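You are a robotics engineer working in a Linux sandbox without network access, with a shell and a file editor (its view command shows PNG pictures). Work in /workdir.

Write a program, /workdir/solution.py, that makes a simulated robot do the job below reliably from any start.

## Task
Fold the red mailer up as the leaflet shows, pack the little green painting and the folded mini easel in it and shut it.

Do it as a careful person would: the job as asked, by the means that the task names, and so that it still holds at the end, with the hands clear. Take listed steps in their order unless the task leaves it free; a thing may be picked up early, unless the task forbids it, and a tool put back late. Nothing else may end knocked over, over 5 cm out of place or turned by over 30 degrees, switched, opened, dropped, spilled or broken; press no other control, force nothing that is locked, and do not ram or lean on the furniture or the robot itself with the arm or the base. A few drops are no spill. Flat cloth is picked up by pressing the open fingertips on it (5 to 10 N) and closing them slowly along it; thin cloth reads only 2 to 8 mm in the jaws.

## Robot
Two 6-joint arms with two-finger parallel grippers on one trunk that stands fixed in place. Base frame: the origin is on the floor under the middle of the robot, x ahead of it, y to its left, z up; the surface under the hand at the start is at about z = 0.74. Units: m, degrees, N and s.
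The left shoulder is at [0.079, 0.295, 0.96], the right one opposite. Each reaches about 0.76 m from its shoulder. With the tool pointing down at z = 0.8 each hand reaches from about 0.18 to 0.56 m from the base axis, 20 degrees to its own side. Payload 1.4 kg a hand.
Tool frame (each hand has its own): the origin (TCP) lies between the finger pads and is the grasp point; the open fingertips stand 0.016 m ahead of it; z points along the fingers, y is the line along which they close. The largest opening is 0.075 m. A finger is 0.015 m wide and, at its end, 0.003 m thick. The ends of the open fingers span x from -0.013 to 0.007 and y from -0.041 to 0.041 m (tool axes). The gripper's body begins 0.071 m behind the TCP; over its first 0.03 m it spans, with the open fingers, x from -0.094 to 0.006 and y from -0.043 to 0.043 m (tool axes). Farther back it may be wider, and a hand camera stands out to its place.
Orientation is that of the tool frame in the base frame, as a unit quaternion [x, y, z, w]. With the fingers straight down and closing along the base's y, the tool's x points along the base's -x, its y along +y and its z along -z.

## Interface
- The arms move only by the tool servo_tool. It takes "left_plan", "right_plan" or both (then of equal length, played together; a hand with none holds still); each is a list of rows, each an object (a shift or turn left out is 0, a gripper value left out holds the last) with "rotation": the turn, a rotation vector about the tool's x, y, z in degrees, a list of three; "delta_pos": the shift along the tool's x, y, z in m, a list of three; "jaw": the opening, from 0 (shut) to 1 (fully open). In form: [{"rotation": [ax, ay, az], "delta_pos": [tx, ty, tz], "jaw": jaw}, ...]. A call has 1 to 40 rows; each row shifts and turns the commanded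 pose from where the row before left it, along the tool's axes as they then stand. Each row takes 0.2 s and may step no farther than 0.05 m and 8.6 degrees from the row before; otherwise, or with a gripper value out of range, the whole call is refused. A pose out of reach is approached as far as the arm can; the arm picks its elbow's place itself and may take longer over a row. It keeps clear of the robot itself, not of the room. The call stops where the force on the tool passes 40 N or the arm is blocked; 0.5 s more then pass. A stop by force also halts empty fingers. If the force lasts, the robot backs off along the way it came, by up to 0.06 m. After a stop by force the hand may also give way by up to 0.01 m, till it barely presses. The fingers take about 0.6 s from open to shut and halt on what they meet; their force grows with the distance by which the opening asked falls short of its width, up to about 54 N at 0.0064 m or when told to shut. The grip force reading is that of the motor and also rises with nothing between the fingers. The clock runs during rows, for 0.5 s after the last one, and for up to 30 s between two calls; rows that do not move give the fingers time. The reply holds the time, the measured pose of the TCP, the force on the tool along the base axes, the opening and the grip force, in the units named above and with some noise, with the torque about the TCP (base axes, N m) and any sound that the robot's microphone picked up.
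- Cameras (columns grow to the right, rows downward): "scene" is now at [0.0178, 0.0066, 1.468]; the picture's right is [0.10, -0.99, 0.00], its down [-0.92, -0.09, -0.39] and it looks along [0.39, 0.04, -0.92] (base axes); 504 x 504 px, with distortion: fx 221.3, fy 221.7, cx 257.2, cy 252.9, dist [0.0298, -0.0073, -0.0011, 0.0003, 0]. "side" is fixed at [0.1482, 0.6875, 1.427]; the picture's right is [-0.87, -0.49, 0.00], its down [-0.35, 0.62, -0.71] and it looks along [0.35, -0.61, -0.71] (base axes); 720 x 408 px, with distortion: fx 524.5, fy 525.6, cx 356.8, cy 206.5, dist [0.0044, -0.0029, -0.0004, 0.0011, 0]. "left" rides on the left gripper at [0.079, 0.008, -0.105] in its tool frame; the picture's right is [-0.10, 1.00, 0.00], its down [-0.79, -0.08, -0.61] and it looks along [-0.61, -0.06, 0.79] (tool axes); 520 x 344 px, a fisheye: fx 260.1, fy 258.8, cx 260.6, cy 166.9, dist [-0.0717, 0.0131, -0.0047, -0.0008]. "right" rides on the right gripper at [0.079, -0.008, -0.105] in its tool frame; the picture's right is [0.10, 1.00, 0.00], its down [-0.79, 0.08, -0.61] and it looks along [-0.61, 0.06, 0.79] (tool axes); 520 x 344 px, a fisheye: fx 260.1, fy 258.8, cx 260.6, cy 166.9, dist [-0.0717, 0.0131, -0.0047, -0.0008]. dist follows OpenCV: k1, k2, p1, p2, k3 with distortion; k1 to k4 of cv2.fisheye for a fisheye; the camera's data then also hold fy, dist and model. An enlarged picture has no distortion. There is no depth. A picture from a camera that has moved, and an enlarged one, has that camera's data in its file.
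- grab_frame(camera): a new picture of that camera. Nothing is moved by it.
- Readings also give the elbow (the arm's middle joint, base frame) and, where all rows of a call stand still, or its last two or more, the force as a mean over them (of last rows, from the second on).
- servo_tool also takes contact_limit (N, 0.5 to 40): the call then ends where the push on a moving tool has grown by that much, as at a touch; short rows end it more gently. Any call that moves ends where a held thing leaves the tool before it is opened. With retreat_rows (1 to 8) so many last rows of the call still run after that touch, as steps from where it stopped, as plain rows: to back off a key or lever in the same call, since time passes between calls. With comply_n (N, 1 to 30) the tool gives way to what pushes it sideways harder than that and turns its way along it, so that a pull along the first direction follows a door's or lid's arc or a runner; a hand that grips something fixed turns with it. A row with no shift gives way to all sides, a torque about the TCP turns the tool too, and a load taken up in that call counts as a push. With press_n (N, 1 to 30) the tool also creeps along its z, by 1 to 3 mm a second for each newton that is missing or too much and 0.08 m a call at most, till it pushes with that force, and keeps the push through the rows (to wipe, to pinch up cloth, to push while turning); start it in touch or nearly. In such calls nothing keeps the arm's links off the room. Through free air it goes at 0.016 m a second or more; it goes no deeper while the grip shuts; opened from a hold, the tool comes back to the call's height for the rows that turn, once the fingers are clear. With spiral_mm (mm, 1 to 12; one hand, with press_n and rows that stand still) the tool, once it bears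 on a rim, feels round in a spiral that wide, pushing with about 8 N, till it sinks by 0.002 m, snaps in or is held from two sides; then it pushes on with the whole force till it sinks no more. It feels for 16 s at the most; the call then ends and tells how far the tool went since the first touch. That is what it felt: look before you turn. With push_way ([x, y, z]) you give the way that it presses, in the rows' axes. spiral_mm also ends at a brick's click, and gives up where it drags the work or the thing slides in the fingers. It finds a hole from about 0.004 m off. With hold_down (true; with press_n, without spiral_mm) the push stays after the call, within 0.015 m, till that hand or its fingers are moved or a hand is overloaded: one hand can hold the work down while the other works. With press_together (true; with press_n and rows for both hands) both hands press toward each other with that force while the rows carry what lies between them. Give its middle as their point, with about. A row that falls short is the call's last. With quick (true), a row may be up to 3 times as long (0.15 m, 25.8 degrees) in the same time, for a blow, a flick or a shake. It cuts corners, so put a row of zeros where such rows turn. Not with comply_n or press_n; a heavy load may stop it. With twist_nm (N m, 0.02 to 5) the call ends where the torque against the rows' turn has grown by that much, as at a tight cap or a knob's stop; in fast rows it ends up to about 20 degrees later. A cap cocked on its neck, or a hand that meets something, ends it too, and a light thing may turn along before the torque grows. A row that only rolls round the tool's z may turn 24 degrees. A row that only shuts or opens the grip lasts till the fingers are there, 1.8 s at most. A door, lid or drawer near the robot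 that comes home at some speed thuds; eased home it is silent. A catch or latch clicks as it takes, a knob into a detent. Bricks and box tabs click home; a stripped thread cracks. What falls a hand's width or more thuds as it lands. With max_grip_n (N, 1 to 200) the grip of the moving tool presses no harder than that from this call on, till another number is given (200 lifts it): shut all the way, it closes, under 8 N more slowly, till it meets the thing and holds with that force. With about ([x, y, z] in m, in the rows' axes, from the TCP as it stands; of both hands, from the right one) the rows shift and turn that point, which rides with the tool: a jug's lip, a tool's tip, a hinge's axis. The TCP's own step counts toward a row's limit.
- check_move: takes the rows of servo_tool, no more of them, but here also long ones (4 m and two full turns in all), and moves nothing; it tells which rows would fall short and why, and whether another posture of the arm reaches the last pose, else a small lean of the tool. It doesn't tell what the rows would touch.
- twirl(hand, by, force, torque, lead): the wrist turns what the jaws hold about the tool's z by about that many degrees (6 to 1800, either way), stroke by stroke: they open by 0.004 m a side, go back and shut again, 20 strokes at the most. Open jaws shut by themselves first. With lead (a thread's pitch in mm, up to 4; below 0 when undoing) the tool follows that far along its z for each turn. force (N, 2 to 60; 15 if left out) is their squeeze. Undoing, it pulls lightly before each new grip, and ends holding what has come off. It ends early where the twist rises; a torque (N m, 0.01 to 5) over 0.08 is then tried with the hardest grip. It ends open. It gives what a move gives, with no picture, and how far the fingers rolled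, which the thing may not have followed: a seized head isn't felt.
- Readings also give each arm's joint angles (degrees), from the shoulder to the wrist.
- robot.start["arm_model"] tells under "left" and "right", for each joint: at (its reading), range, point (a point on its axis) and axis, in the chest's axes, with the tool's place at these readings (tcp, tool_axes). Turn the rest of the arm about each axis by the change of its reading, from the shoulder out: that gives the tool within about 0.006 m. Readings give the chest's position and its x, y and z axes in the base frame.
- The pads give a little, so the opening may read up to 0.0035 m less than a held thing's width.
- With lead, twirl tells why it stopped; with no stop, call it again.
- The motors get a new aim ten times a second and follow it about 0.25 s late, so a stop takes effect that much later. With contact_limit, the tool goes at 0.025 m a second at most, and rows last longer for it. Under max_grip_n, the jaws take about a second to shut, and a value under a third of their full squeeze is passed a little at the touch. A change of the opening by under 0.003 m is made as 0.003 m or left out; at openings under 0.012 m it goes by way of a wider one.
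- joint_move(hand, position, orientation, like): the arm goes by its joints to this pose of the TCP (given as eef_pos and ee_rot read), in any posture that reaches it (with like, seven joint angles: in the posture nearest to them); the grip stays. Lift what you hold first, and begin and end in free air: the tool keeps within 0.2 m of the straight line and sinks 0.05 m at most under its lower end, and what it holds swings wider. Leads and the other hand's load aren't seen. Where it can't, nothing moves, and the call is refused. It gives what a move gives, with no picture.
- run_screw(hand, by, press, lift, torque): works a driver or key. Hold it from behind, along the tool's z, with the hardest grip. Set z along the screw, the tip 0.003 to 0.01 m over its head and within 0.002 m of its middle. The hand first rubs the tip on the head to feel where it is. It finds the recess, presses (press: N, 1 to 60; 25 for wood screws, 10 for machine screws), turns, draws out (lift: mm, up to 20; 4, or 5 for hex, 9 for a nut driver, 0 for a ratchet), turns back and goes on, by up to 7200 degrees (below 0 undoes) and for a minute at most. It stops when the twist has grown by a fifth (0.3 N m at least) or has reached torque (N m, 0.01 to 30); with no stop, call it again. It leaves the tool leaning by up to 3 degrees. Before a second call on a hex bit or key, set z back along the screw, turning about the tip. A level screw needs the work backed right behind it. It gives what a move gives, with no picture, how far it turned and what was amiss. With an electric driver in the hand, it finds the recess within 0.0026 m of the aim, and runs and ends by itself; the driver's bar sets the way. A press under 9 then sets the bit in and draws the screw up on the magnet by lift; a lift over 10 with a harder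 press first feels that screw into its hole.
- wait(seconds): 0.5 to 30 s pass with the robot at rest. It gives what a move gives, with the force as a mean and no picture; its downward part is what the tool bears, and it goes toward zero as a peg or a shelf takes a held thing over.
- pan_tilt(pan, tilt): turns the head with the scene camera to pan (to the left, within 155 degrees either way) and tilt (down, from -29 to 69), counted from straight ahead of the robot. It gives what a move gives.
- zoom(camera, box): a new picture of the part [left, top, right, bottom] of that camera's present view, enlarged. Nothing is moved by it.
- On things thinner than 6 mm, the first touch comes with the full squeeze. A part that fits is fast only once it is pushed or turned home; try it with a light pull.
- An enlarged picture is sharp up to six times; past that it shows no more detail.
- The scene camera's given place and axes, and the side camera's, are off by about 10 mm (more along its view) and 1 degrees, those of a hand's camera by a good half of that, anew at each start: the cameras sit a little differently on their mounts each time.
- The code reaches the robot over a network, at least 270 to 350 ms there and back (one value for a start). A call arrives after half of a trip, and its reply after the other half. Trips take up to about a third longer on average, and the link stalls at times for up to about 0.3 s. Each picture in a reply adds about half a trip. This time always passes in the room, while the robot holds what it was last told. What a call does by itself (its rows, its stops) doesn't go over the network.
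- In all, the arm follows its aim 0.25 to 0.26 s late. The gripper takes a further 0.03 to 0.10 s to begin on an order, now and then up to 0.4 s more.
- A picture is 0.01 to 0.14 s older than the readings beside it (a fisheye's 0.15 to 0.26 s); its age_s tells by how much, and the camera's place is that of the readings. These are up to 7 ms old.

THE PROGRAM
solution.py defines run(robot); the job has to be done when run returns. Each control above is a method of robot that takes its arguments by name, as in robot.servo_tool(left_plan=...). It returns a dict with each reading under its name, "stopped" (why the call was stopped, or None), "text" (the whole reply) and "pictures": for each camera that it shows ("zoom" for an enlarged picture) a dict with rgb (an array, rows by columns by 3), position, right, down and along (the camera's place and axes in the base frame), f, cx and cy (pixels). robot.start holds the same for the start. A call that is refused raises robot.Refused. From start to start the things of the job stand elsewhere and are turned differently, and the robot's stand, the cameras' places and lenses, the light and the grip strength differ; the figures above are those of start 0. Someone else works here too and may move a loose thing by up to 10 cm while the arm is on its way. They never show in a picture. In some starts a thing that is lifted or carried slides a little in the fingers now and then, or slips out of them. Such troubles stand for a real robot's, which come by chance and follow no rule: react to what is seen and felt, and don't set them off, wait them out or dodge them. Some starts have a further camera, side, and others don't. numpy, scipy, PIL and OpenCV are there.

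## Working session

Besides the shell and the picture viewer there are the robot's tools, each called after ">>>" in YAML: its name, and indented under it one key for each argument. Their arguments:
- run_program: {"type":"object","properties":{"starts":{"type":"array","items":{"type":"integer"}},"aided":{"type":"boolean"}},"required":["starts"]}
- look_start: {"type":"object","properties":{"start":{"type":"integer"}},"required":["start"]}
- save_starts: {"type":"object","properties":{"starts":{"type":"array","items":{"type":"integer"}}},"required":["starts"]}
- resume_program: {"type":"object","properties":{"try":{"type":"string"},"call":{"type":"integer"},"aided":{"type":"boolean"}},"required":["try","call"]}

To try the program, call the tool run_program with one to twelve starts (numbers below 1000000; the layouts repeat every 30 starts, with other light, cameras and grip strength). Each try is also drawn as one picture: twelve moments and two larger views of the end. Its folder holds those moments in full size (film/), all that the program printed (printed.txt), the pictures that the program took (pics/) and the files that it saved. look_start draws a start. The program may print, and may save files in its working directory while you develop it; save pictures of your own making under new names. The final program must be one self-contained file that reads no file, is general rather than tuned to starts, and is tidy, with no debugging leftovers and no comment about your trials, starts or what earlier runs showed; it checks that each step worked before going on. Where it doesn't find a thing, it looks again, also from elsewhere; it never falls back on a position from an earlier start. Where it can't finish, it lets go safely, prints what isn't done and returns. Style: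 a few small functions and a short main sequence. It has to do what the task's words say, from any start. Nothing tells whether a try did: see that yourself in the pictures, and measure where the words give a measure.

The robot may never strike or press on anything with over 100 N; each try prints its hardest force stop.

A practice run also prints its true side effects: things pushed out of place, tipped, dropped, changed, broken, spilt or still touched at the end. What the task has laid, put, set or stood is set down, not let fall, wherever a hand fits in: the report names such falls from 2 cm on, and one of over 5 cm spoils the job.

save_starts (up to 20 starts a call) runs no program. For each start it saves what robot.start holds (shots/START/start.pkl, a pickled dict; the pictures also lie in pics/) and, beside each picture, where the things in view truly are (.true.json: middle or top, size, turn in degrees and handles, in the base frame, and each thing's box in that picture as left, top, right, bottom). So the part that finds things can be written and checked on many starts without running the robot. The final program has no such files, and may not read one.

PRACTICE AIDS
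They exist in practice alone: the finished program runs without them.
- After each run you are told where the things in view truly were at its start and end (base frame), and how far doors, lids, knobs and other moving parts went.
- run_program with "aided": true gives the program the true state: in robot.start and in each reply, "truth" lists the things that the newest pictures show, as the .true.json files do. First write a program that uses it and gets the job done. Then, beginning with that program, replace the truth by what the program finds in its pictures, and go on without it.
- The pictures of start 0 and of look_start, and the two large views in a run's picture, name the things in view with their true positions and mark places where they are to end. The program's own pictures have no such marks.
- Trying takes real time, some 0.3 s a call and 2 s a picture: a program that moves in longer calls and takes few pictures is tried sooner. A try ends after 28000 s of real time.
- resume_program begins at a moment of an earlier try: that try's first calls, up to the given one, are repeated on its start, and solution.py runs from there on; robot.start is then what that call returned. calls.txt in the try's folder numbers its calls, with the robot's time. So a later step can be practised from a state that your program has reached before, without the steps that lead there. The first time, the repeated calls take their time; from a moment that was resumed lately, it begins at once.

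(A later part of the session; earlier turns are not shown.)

View /workdir/tmp/m0.png

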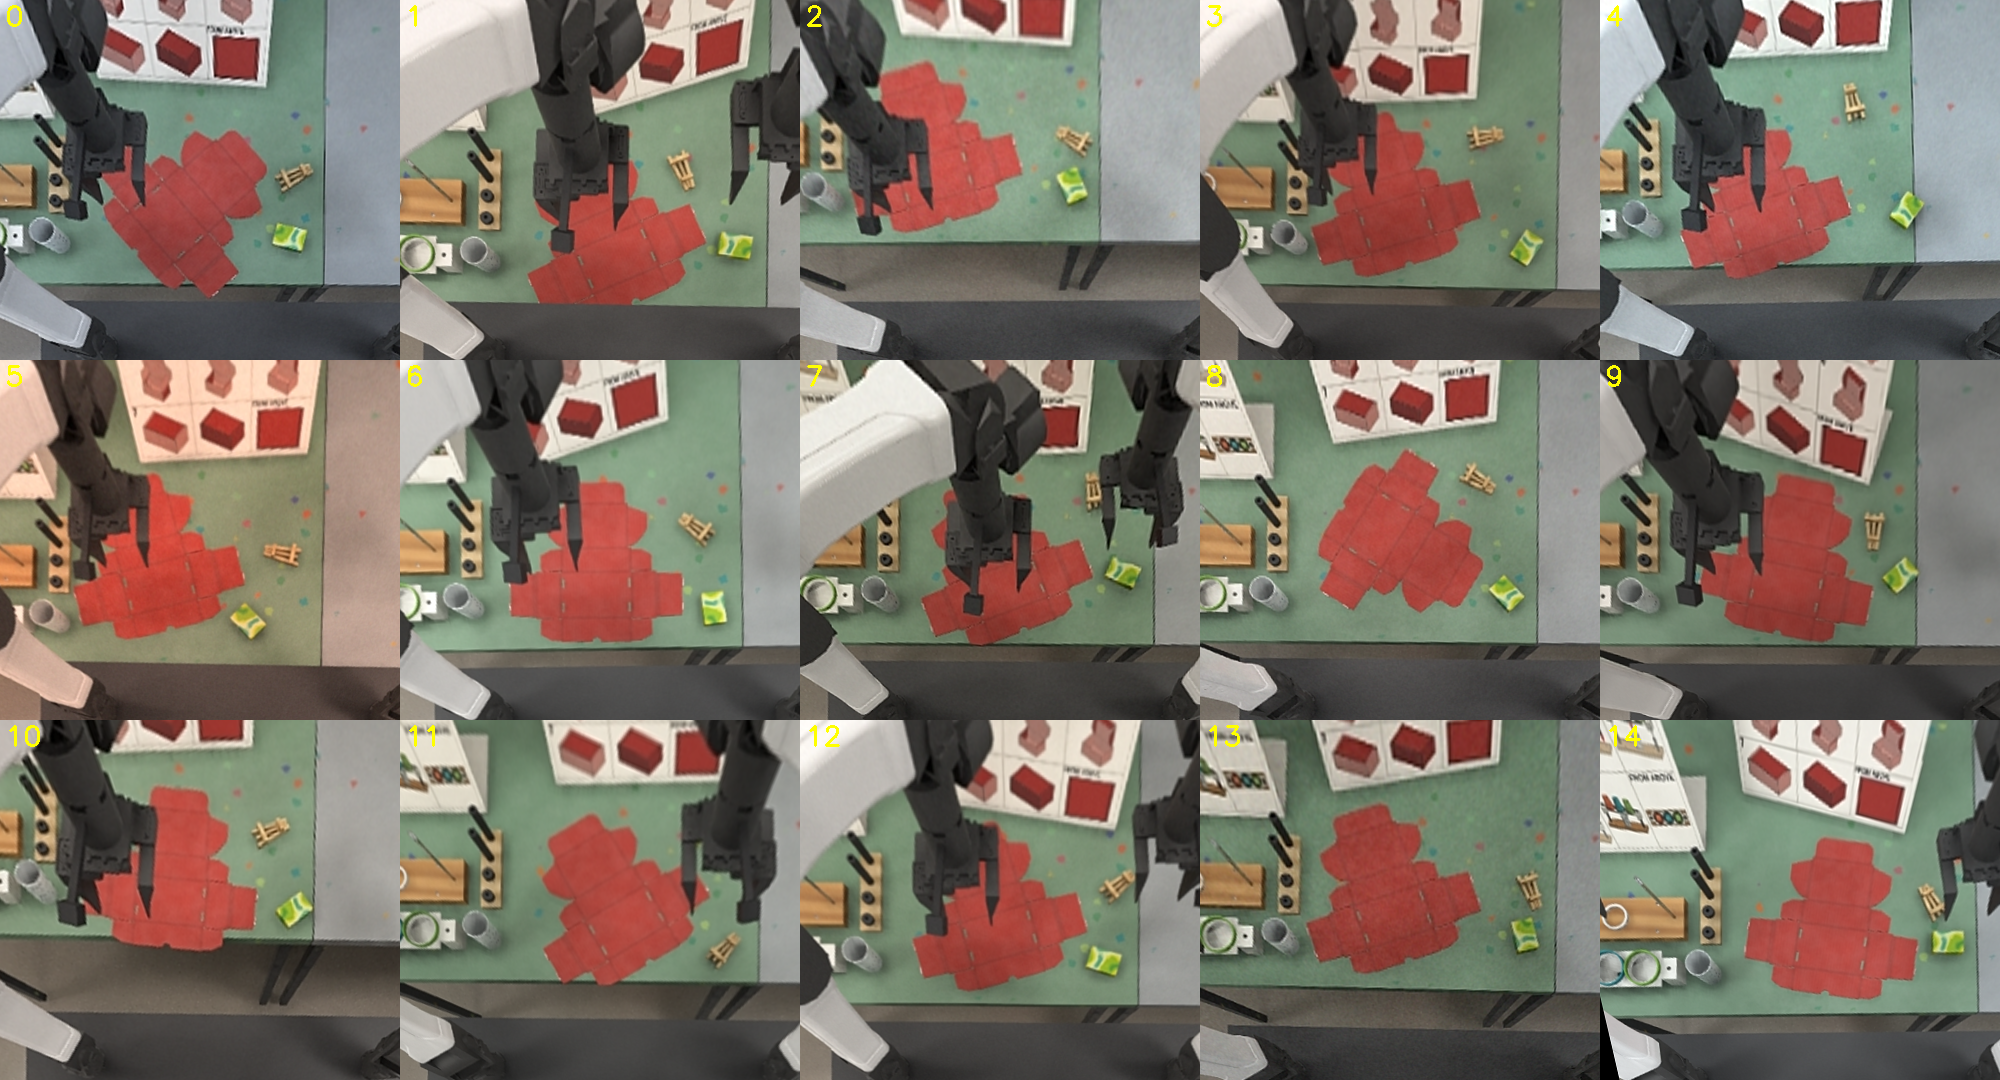

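View /workdir/tmp/m1.png

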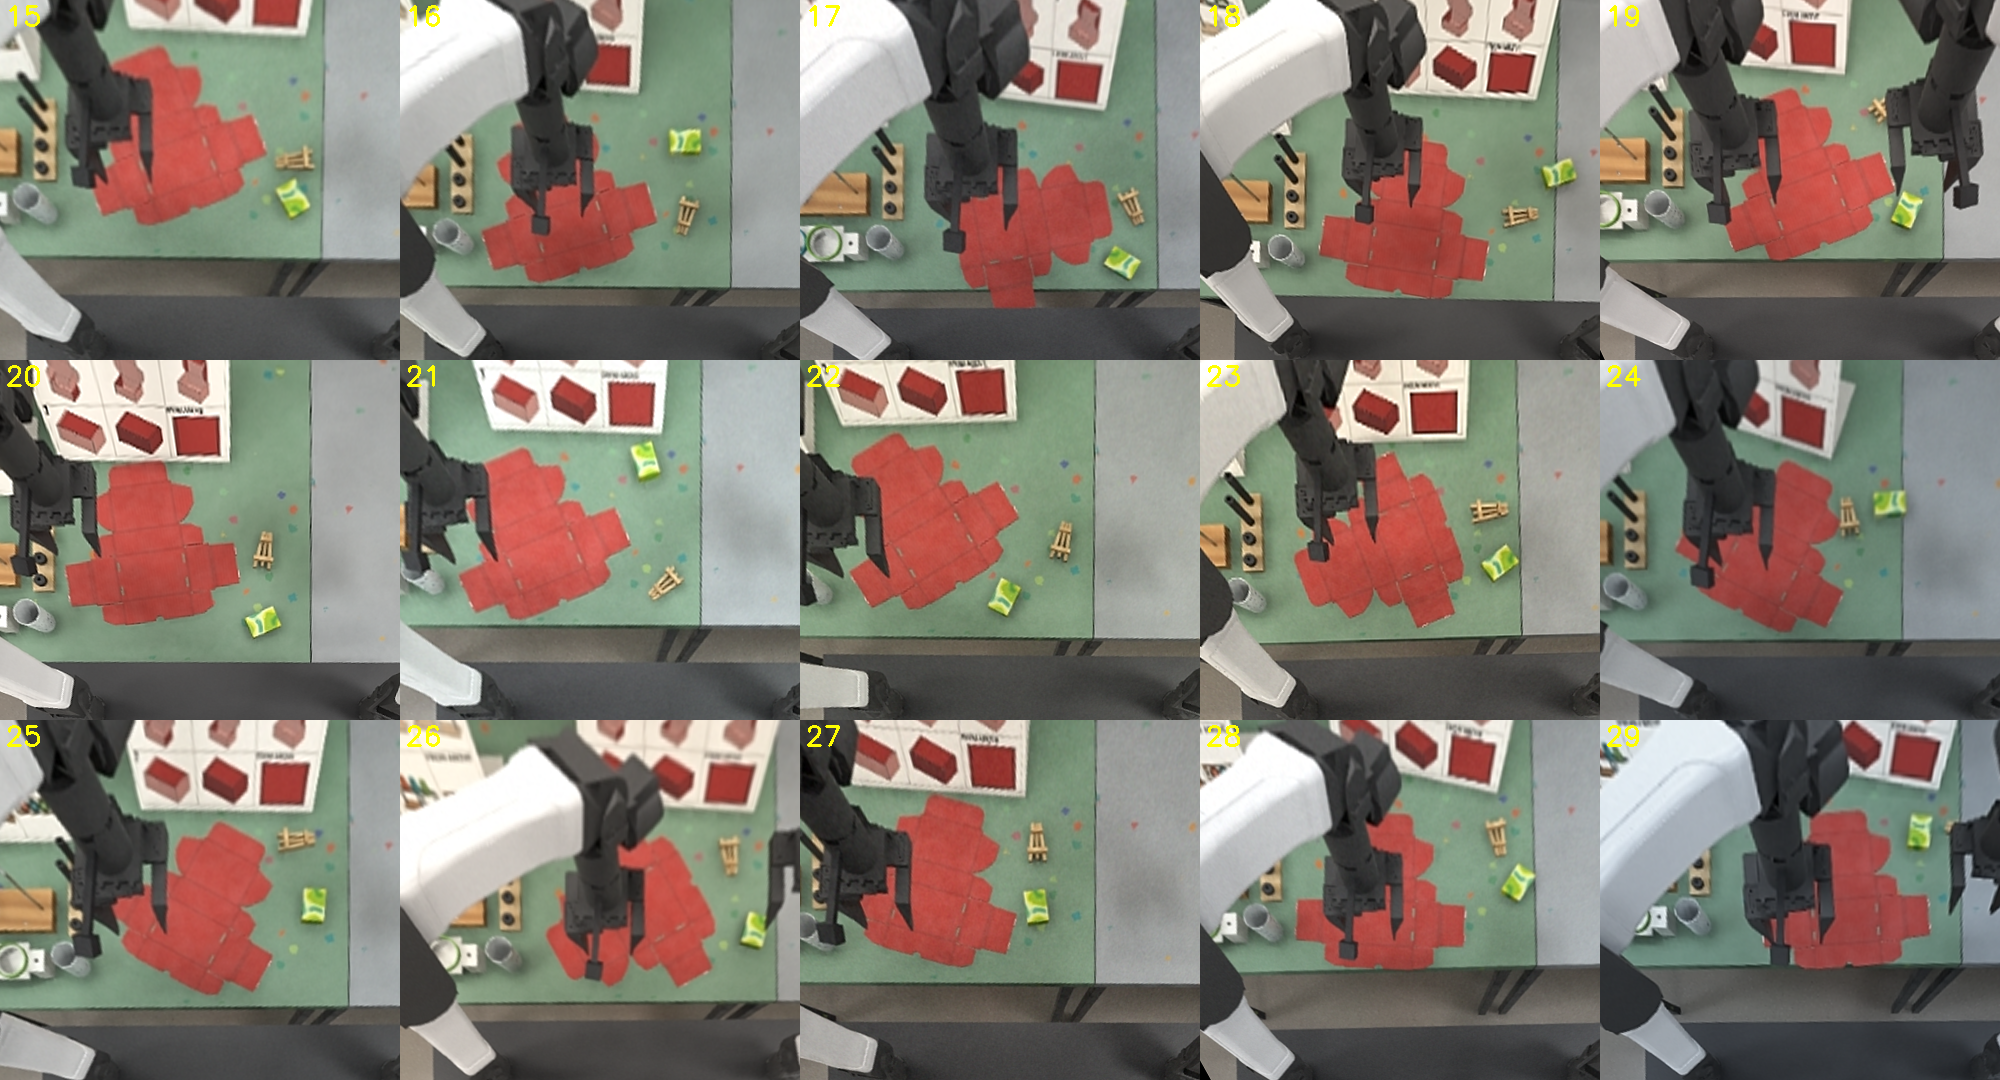

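>>> run_program:
  starts: [0]
  aided: true

```text
start 0: the program ran to its end; ended at 9 s after 12 calls; force stops 0; side effects: none; picture: runs/003_start0/film.png
truly, at the start (base frame, m): red mailer middle [0.389, 0.192, 0.741], turned -138.0 degrees; little green painting middle [0.347, -0.11, 0.748], turned -13.0 degrees; red mailer inside top [0.392, 0.189, 0.743], turned -138.0 degrees; folded mini easel middle [0.502, -0.123, 0.749], turned -153.0 degrees; red mailer front wall middle [0.332, 0.256, 0.741], turned to 0.0 degrees (shut 90.0, open 0.0); red mailer right front ear middle [0.251, 0.182, 0.741], turned to -0.0 degrees (shut 90.0, open 0.0); red mailer right outer wall middle [0.301, 0.113, 0.741], turned to -0.0 degrees (shut 90.0, open 0.0); red mailer left front ear middle [0.415, 0.328, 0.741], turned to -0.0 degrees (shut 90.0, open 0.0); red mailer right wall top middle [0.276, 0.091, 0.741], turned to 0.0 degrees (shut 90.0, open 0.0); red mailer back wall middle [0.446, 0.127, 0.741], turned to -0.0 degrees (shut 90.0, open 0.0); red mailer left outer wall middle [0.478, 0.27, 0.741], turned to -0.0 degrees (shut 90.0, open 0.0); red mailer right inner wall middle [0.252, 0.07, 0.741], turned to 0.0 degrees (shut 90.0, open 0.0); red mailer right back ear middle [0.363, 0.055, 0.741], turned to 0.0 degrees (shut 90.0, open 0.0); red mailer left wall top middle [0.502, 0.292, 0.741], turned to 0.0 degrees (shut 90.0, open 0.0); red mailer left back ear middle [0.528, 0.201, 0.741], turned to 0.0 degrees (shut 90.0, open 0.0); catch beaker middle [0.335, 0.465, 0.775], turned -90.0 degrees
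truly, at the end (base frame, m): red mailer middle [0.389, 0.192, 0.741], turned -138.0 degrees; little green painting middle [0.347, -0.11, 0.748], turned -13.0 degrees; red mailer inside top [0.392, 0.189, 0.743], turned -138.0 degrees; folded mini easel middle [0.502, -0.123, 0.749], turned -153.0 degrees; catch beaker middle [0.335, 0.465, 0.775], turned -90.0 degrees; thumb nut middle [0.431, 0.465, 0.757], turned -90.0 degrees; drain hopper middle [0.335, 0.69, 0.765], turned -90.0 degrees; thumb nut middle [0.483, 0.465, 0.757], turned -90.0 degrees; spacer tube middle [0.529, 0.465, 0.787], turned -90.0 degrees; red mailer left front ear middle [0.415, 0.328, 0.741], turned to -0.0 degrees (shut 90.0, open 0.0); peg board middle [0.505, 0.465, 0.753], turned -90.0 degrees; red mailer front wall middle [0.332, 0.256, 0.741], turned to 0.0 degrees (shut 90.0, open 0.0); spacer tube middle [0.579, 0.465, 0.787], turned -90.0 degrees; poured clock face middle [0.615, -0.585, 0.788], turned -90.0 degrees; red mailer right front ear middle [0.251, 0.182, 0.741], turned to -0.0 degrees (shut 90.0, open 0.0); round rest middle [0.615, -0.585, 0.762], turned -90.0 degrees
truly, parts that move: red mailer front wall turns from 90 (shut) to 0 (open) degrees: 0 at the start, 0 to 0 on the way, 0 at the end; red mailer right front ear turns from 90 (shut) to 0 (open) degrees: -0 at the start, -0 to -0 on the way, -0 at the end; red mailer right outer wall turns from 90 (shut) to 0 (open) degrees: -0 at the start, -0 to -0 on the way, -0 at the end; red mailer left front ear turns from 90 (shut) to 0 (open) degrees: -0 at the start, -0 to -0 on the way, -0 at the end; red mailer right wall top turns from 90 (shut) to 0 (open) degrees: 0 at the start, 0 to 0 on the way, 0 at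 the end; red mailer back wall turns from 90 (shut) to 0 (open) degrees: -0 at the start, -0 to -0 on the way, -0 at the end; red mailer left outer wall turns from 90 (shut) to 0 (open) degrees: -0 at the start, -0 to -0 on the way, -0 at the end; red mailer right inner wall turns from 90 (shut) to 0 (open) degrees: 0 at the start, 0 to 0 on the way, 0 at the end
t: 1.6
left_eef_pos: [0.2511, 0.5005, 0.9981]
left_ee_rot: [-0.015, 1.0, 0.007, -0.003]
left_force: [0.1, 0.4, -1.2]
left_moment: [-0.01, -0.04, 0.04]
left_finger_gap: 0.0751
left_grip_force: 0.0
left_joint angles: [-40.2, 8.1, 0.0, 91.8, 79.8, 90.8, -38.5]
left_elbow: [0.104, 0.3372, 1.2211]
right_eef_pos: [0.2842, -0.4261, 0.9514]
right_ee_rot: [0.004, 1.0, -0.001, -0.005]
right_force: [-0.1, 0.2, 0.2]
right_moment: [0.02, 0.0, -0.01]
right_finger_gap: 0.0751
right_grip_force: 0.0
right_joint angles: [-25.1, 6.2, 0.0, 104.7, 69.6, 90.4, -24.7]
right_elbow: [0.1038, -0.3203, 1.2219]
chest position: [-0.0001, -0.0001, 0.9601]
chest axes: [[1.0, 0.0001, 0.0], [-0.0001, 1.0, 0.0], [0.0, 0.0, 1.0]]
head pan, tilt: [5.9, 67.0]
t: 3.2
left_eef_pos: [0.25, 0.5014, 0.9989]
left_ee_rot: [-0.004, 1.0, 0.003, -0.002]
left_force: [0.9, -1.0, -1.3]
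left_moment: [0.06, -0.02, 0.02]
left_finger_gap: 0.0751
left_grip_force: 0.2
left_joint angles: [-40.5, 8.1, 0.0, 91.7, 80.2, 90.4, -40.1]
left_elbow: [0.103, 0.3369, 1.2209]
right_eef_pos: [0.284, -0.4263, 0.9514]
right_ee_rot: [0.004, 1.0, -0.001, -0.005]
right_force: [0.4, 0.9, 0.5]
right_moment: [-0.04, 0.0, 0.03]
right_finger_gap: 0.0751
right_grip_force: 0.0
right_joint angles: [-25.1, 6.2, 0.0, 104.7, 69.6, 90.4, -24.7]
right_elbow: [0.1039, -0.3209, 1.222]
chest position: [-0.0001, -0.0001, 0.9601]
chest axes: [[1.0, 0.0, 0.0], [0.0, 1.0, 0.0], [0.0, 0.0, 1.0]]
head pan, tilt: [5.0, 45.1] dict_keys([])
1.96 times; it has an f, cx and cy of its own
```

```bash
cd /workdir; ls -R runs/003_start0; cat runs/003_start0/calls.txt; python3 -c "
from PIL import Image;import glob
for f in sorted(glob.glob('runs/003_start0/*/*.png')): print(f,Image.open(f).size)"; cat runs/003_start0/pics/*zoom*.json | head -c 1500
```

```text
runs/003_start0:
calls.txt
film
film.png
pics
printed.txt
solution.py

runs/003_start0/film:
00_0s.png
01_0s.png
02_4s.png
03_4s.png
04_4s.png
05_4s.png
06_9s.png
07_9s.png
08_9s.png
09_9s.png
10_9s.png
11_9s.png

runs/003_start0/pics:
000_left.json
000_left.png
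000_right.json
000_right.png
000_scene.json
000_scene.png
000_side.json
000_side.png
003_scene.json
003_scene.png
004_zoom.json
004_zoom.png
005_zoom.json
005_zoom.png
006_zoom.json
006_zoom.png
007_zoom.json
007_zoom.png
008_zoom.json
008_zoom.png
009_zoom.json
009_zoom.png
010_zoom.json
010_zoom.png
013_zoom.json
013_zoom.png
1 1.6 s joint_move
2 3.2 s pan_tilt
3 3.6 s grab_frame
4 4.1 s zoom
5 4.5 s zoom
6 5.0 s zoom
7 5.5 s zoom
8 6.0 s zoom
9 6.5 s zoom
10 7.0 s zoom
11 8.7 s pan_tilt
12 9.0 s zoom
runs/003_start0/film/00_0s.png (640, 400)
runs/003_start0/film/01_0s.png (640, 400)
runs/003_start0/film/02_4s.png (640, 400)
runs/003_start0/film/03_4s.png (640, 400)
runs/003_start0/film/04_4s.png (640, 400)
runs/003_start0/film/05_4s.png (640, 400)
runs/003_start0/film/06_9s.png (640, 400)
runs/003_start0/film/07_9s.png (640, 400)
runs/003_start0/film/08_9s.png (640, 400)
runs/003_start0/film/09_9s.png (640, 400)
runs/003_start0/film/10_9s.png (640, 400)
runs/003_start0/film/11_9s.png (640, 400)
runs/003_start0/pics/000_left.png (520, 344)
runs/003_start0/pics/000_right.png (520, 344)
runs/003_start0/pics/000_scene.png (504, 504)
runs/003_start0/pics/000_side.png (720, 408)
runs/003_start0/pics/003_scene.png (504, 504)
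runs/003_start0/pics/004_zoom.png (504, 504)
runs/003_start0/pics/005_zoom.png (720, 411)
runs/003_start0/pics/006_zoom.png (720, 411)
runs/003_start0/pics/007_zoom.png (720, 411)
runs/003_start0/pics/008_zoom.png (720, 411)
runs/003_start0/pics/009_zoom.png (720, 411)
runs/003_start0/pics/010_zoom.png (720, 411)
runs/003_start0/pics/013_zoom.png (504, 504)
{"position": [0.0456, 0.008, 1.4982], "right": [0.0868, -0.9962, 0.0], "down": [-0.7055, -0.0614, -0.7061], "along": [0.7034, 0.0613, -0.7082], "f": 931.7, "cx": 282.0, "cy": 430.6, "age_s": 0.039}{"position": [0.1482, 0.6875, 1.427], "right": [-0.8698, -0.4934, 0.0], "down": [-0.3496, 0.6164, -0.7056], "along": [0.3481, -0.6137, -0.7086], "f": 865.2, "cx": 600.7, "cy": 339.6, "age_s": 0.039}{"position": [0.1482, 0.6875, 1.427], "right": [-0.8698, -0.4934, 0.0], "down": [-0.3496, 0.6164, -0.7056], "along": [0.3481, -0.6137, -0.7086], "f": 1964.7, "cx": 1322.6, "cy": 622.1, "age_s": 0.049}{"position": [0.1482, 0.6875, 1.427], "right": [-0.8698, -0.4934, 0.0], "down": [-0.3496, 0.6164, -0.7056], "along": [0.3481, -0.6137, -0.7086], "f": 1967.7, "cx": 948.5, "cy": 772.5, "age_s": 0.019}{"position": [0.1482, 0.6875, 1.427], "right": [-0.8698, -0.4934, 0.0], "down": [-0.3496, 0.6164, -0.7056], "along": [0.3481, -0.6137, -0.7086], "f": 1800.8, "cx": 1104.9, "cy": 364.7, "age_s": 0.046}{"position": [0.1482, 0.6875, 1.427], "right": [-0.8698, -0.4934, 0.0], "down": [-0.3496, 0.6164, -0.7056], "along": [0.3481, -0.6137, -0.7086], "f": 1664.2, "cx": 794.3, "cy": 495.1, "age_s": 0.043}{"position": [0.1482, 0.6875, 1.427], "right": [-0.8698, -0.4934, 0.0], "down": [-0.3496, 0.6164, -0.7056], "along": [0.3481, -0.6137, -0.7086], "f": 1029.2, "cx": 334.3, "cy": 149.7, "age_s": 0.043}{"position": [0.0237, 0.0255, 1.4764], "right": [0.3429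, -0.9394, 0.0], "down": [-0.8136, -0.297, -0.4998], 
```

View /workdir/runs/003_start0/film.png

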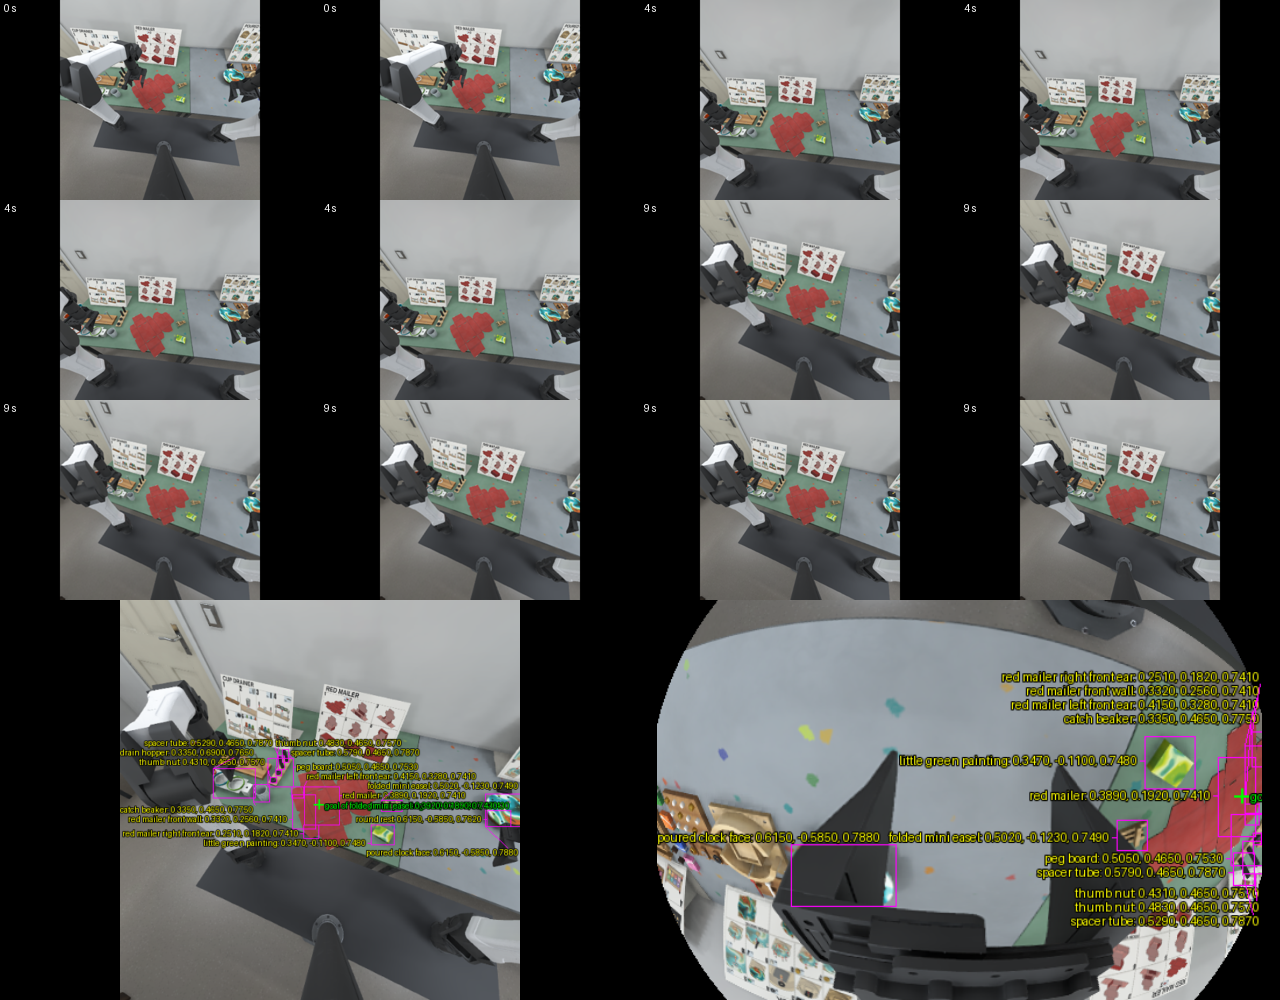

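View /workdir/runs/003_start0/pics/004_zoom.png

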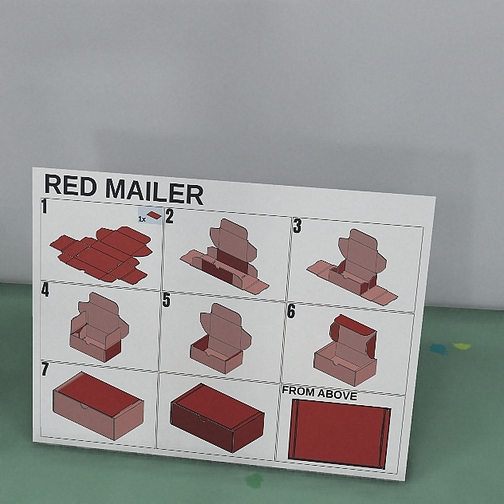

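```bash
cd /workdir; python3 -c "
import cv2,numpy as np
I=[cv2.imread(f'runs/003_start0/pics/{i:03d}_zoom.png') for i in (5,6,7,8,9,10)]
cv2.imwrite('tmp/a.png',np.vstack([np.hstack(I[0:2]),np.hstack(I[2:4]),np.hstack(I[4:6])]))"
```

```text
(no output)
```

View /workdir/tmp/a.png

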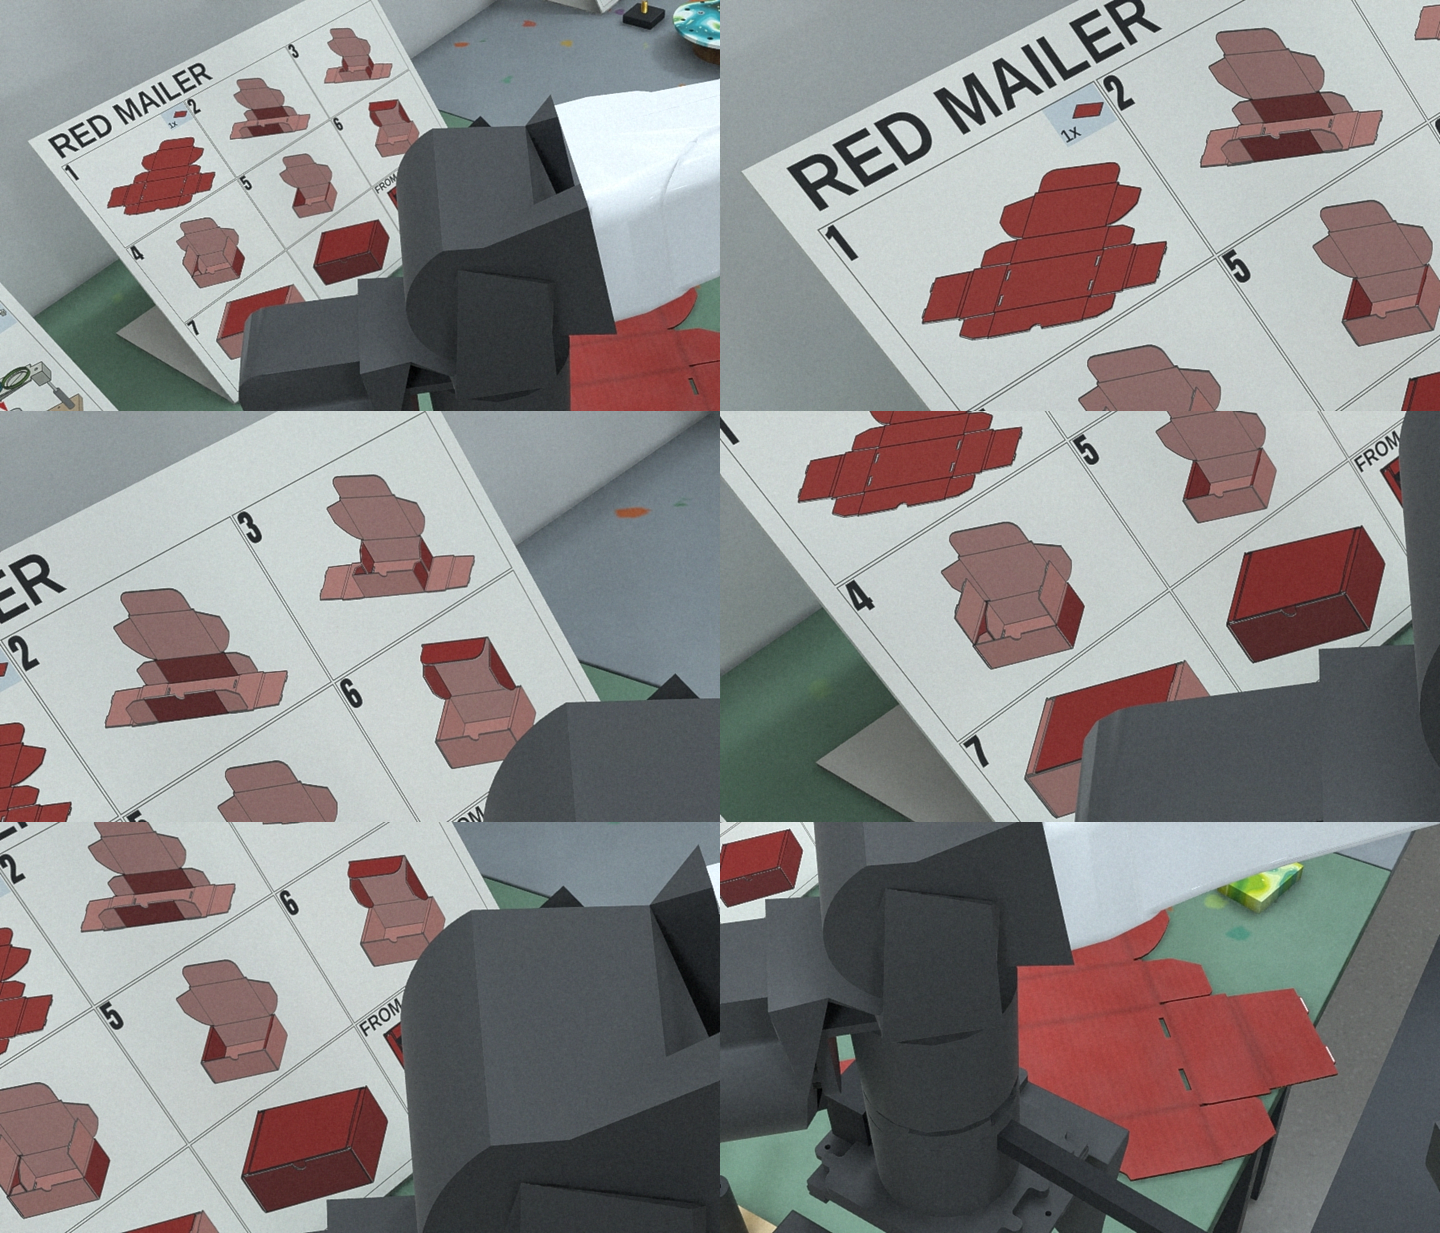

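View /workdir/runs/003_start0/pics/013_zoom.png

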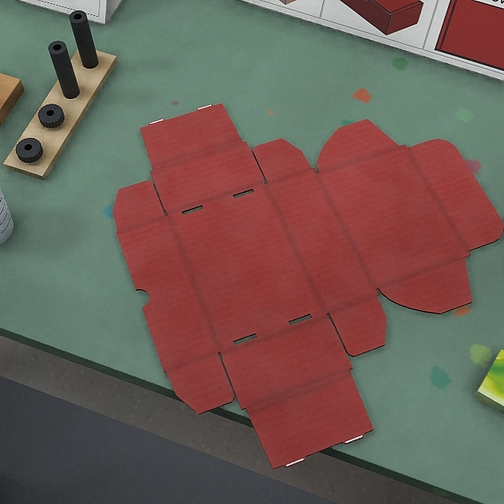

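```bash
cd /workdir; which gcc g++ cc; python3 -V; python3 -c "
import pkgutil;print([m.name for m in pkgutil.iter_modules() if 'site-packages' in str(m.module_finder) or 'dist-packages' in str(m.module_finder)])"; free -g; df -h . | tail -1
cat > geo.py <<'E'
import json,pickle,glob,numpy as np,collections
A=collections.defaultdict(list)
for s in range(30):
    T={}
    for f in glob.glob(f'shots/{s}/pics/*.true.json'):
        for t in json.load(open(f))['things']: T[t['name']]=t
    m=T['red mailer'];c=np.array(m['centre']);y=np.radians(m['yaw'])
    R=np.array([[np.cos(y),np.sin(y),0],[-np.sin(y),np.cos(y),0],[0,0,1]])
    for n,t in T.items():
        if 'moves' in t and 'mailer' in n:
            A[n].append(np.r_[R@(np.array(t['centre'])-c),R@(np.array(t['pivot'])-c),R@np.array(t['axis'])/1000,R@(np.array(t.get('handles',[c])[0])-c)])
np.set_printoptions(precision=1,suppress=True,linewidth=200)
for n in sorted(A): print(n,len(A[n]),np.mean(A[n],0)*1000)
E
python3 geo.py
python3 - <<'E'
import json,cv2,numpy as np
p=json.load(open('/workdir/runs/003_start0/pics/013_zoom.json'));im=cv2.imread('/workdir/runs/003_start0/pics/013_zoom.png')
print(p)
E
```

```text
Python 3.13.15
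['OpenGL', 'PIL', 'absl', 'etils', 'fsspec', 'glfw', 'importlib_resources', 'mujoco', 'numpy', 'scipy', 'typing_extensions', 'zipp']
               total        used        free      shared  buff/cache   available
Mem:               3           0           3           0           0           3
Swap:              0           0           0
/dev/vda        252G  1.5G   80G   2% /
red mailer back wall 26 [-0.1 86.3  0.  -0.1 56.6  0.   1.   0.   0.   0.   0.   0. ]
red mailer front wall 26 [  0.1 -85.7   0.    0.  -56.5   0.   -1.   -0.    0.    0.    0.    0. ]
red mailer left back ear 24 [-110.1   84.5    0.   -85.1   86.6    0.    -0.     1.     0.  -129.6   80.6    0. ]
red mailer left front ear 27 [-109.7  -84.8    0.   -84.8  -86.8    0.    -0.     1.     0.  -129.4  -80.9    0. ]
red mailer left inner wall 22 [-183.4   -0.5    0.  -154.2   -0.4    0.    -0.     1.     0.  -204.5   -0.4    0. ]
red mailer left lid wing 4 [ -99.7  170.8    0.   -78.1  168.     0.    -0.     1.     0.  -120.2  182.1    0. ]
red mailer left outer wall 27 [-118.1   -0.1    0.   -88.4   -0.1    0.    -0.     1.     0.     0.     0.     0. ]
red mailer left wall top 25 [-150.9   -0.3    0.  -147.3   -0.3    0.    -0.     1.     0.     0.     0.     0. ]
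red mailer lid 4 [ -0.4 170.7   0.   -0.5 115.9   0.    1.    0.    0.    0.    0.    0. ]
red mailer right back ear 20 [109.6  84.7   0.   84.7  87.    0.    0.   -1.    0.  129.2  80.9   0. ]
red mailer right front ear 27 [109.7 -84.6   0.   84.9 -86.7   0.    0.   -1.    0.  129.3 -80.6   0. ]
red mailer right inner wall 19 [183.    0.    0.  153.9   0.1   0.    0.   -1.    0.  204.2   0.    0. ]
red mailer right lid wing 5 [ 98.6 171.6   0.   76.8 169.    0.    0.   -1.    0.  118.5 183.4   0. ]
red mailer right outer wall 26 [117.9   0.1   0.   88.2  -0.    0.    0.   -1.    0.    0.    0.    0. ]
red mailer right wall top 23 [150.7   0.1   0.  147.2   0.    0.    0.   -1.    0.    0.    0.    0. ]
red mailer tuck flap 2 [ -2.2 251.5   0.   -1.7 225.    0.    1.    0.    0.   -2.1 269.4   0. ]
{'position': [0.0237, 0.0255, 1.4764], 'right': [0.3429, -0.9394, 0.0], 'down': [-0.8136, -0.297, -0.4998], 'along': [0.4695, 0.1714, -0.8661], 'f': 798.9, 'cx': 260.0, 'cy': 244.2, 'age_s': 0.02}which: no gcc in (/usr/local/sbin:/usr/local/bin:/usr/sbin:/usr/bin:/sbin:/bin)
which: no g++ in (/usr/local/sbin:/usr/local/bin:/usr/sbin:/usr/bin:/sbin:/bin)
which: no cc in (/usr/local/sbin:/usr/local/bin:/usr/sbin:/usr/bin:/sbin:/bin)
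```

```bash
cd /workdir; python3 -c "import mujoco;print(mujoco.__version__)"; for g in egl osmesa; do MUJOCO_GL=$g python3 -c "
import mujoco
m=mujoco.MjModel.from_xml_string('<mujoco><worldbody><geom size=\"1\"/></worldbody></mujoco>');r=mujoco.Renderer(m,100,100);print('ok')" 2>&1 | tail -1; done
python3 - <<'E'
import json,cv2,numpy as np
p=json.load(open('/workdir/runs/003_start0/pics/013_zoom.json'));im=cv2.imread('/workdir/runs/003_start0/pics/013_zoom.png')
y=np.radians(-138.4);c=np.array([.389,.192,.743])
S=3
us=np.arange(-240,240,1/S);vs=np.arange(310,-140,-1/S)
U,V=np.meshgrid(us,vs)
P=c+U[...,None]/1000*np.array([np.cos(y),np.sin(y),0])+V[...,None]/1000*np.array([-np.sin(y),np.cos(y),0])-np.array(p['position'])
z=P@p['along'];x=P@p['right']/z*p['f']+p['cx'];yy=P@p['down']/z*p['f']+p['cy']
o=cv2.remap(im,x.astype('f4'),yy.astype('f4'),cv2.INTER_CUBIC)
for u in range(-240,240,20):
    cv2.line(o,((u+240)*S,0),((u+240)*S,8),(0,255,255));cv2.putText(o,str(u),((u+240)*S-10,22),0,.4,(0,255,255))
for v in range(300,-140,-20):
    cv2.line(o,(0,(310-v)*S),(8,(310-v)*S),(0,255,255));cv2.putText(o,str(v),(10,(310-v)*S+4),0,.4,(0,255,255))
cv2.imwrite('/workdir/tmp/a.png',o)
E
```

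```text
3.10.0
AttributeError: 'NoneType' object has no attribute 'eglQueryString'
AttributeError: 'NoneType' object has no attribute 'glGetError'
```

View /workdir/tmp/a.png

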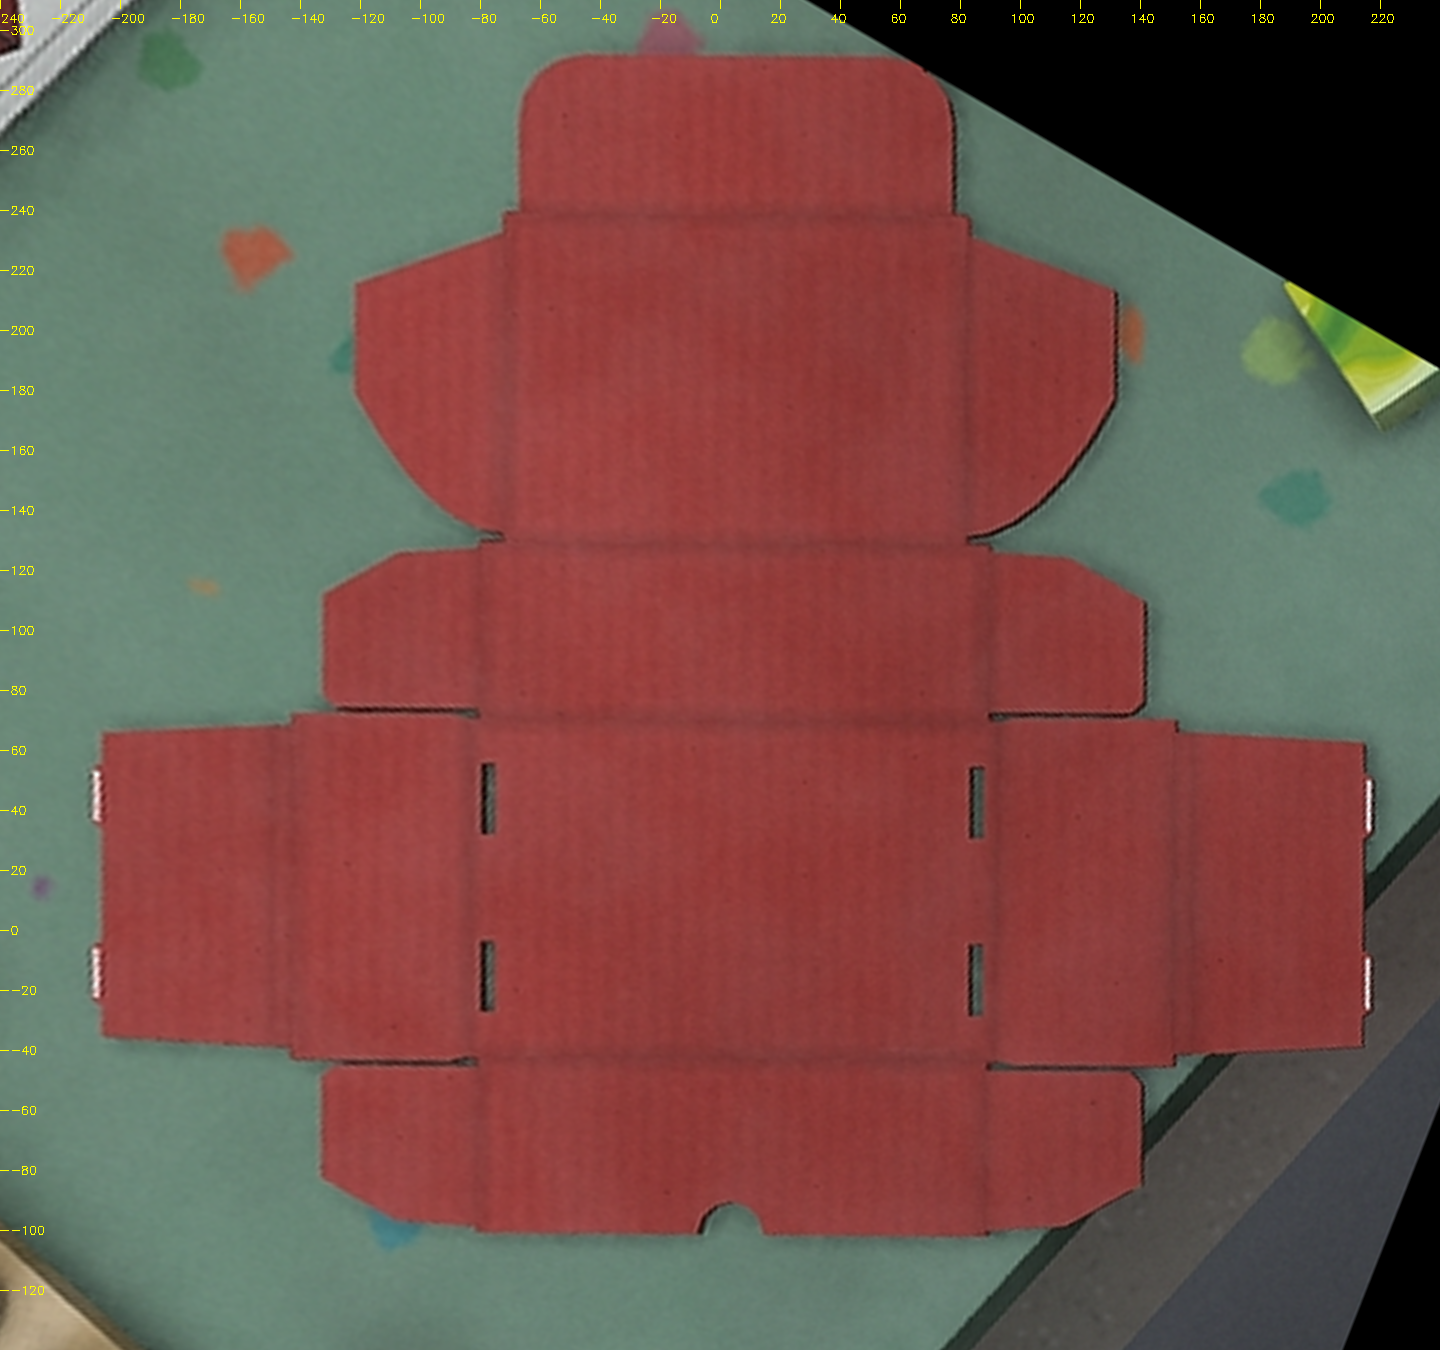

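```bash
cd /workdir; mkdir -p dev; cat > solution.py <<'E'
import numpy as np, time, os, sys
from scipy.spatial.transform import Rotation as Rot
def proj(p,X):
    d=np.array(X)-p['position'];z=d@p['along']
    return np.array([d@p['right']/z*p['f']+p['cx'],d@p['down']/z*p['f']+p['cy']])
def fr(z,x):
    z=np.array(z,float);z/=np.linalg.norm(z);x=np.array(x,float);x-=z*(x@z);x/=np.linalg.norm(x)
    return Rot.from_matrix(np.stack([x,np.cross(z,x),z],1)).as_quat().tolist()
def run(robot):
    print(os.getcwd(), [a for a in dir(robot) if not a.startswith('_')])
    t=time.time()
    r=robot.servo_tool(left_plan=[{'delta_pos':[0,0.02,0]}]*5)
    print(time.time()-t,r.keys(),r['pictures'].keys(), r['text'][:100])
    for i in range(4):
        r=robot.servo_tool(left_plan=[{'delta_pos':[0,0,0.001]}]*2)
        print(time.time()-t,r['t'],r['left_eef_pos'],r['left_ee_rot'],r['left_force'])
    for i in range(4):
        r=robot.servo_tool(left_plan=[{'delta_pos':[0,0,0]}]*2)
        print(time.time()-t,r['t'],r['left_eef_pos'],r['left_ee_rot'],r['left_force'])
    r=robot.check_move(left_plan=[{'delta_pos':[-0.5,0,0]}]);print(r['text'])
    r=robot.joint_move(hand='left',position=[0.15,0.55,1.0],orientation=fr([0,0,-1],[-0.5,-1,0]))
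    robot.pan_tilt(pan=0,tilt=55)
    sc=robot.grab_frame(camera='scene')['pictures']['scene']
    P=[0.33,-0.02,1.02]
    al=sc['along'];dn=sc['down']
    for jaw in (1,0):
        robot.servo_tool(right_plan=[{'jaw':jaw}])
        for x in (-al,dn,-dn):
            try:
                r=robot.joint_move(hand='right',position=P,orientation=fr([0,1,0],x))
            except robot.Refused as e:
                print('ref',e);continue
            r=robot.wait(seconds=0.5)
            print(r['right_eef_pos'],r['right_ee_rot'],r['right_joint angles'])
            c=proj(sc,np.array(P)+[0,-0.06,0])
            robot.zoom(camera='scene',box=[c[0]-50,c[1]-50,c[0]+50,c[1]+50])
        robot.grab_frame(camera='right')
    print(time.time()-t)
E
```

```text
(no output)
```

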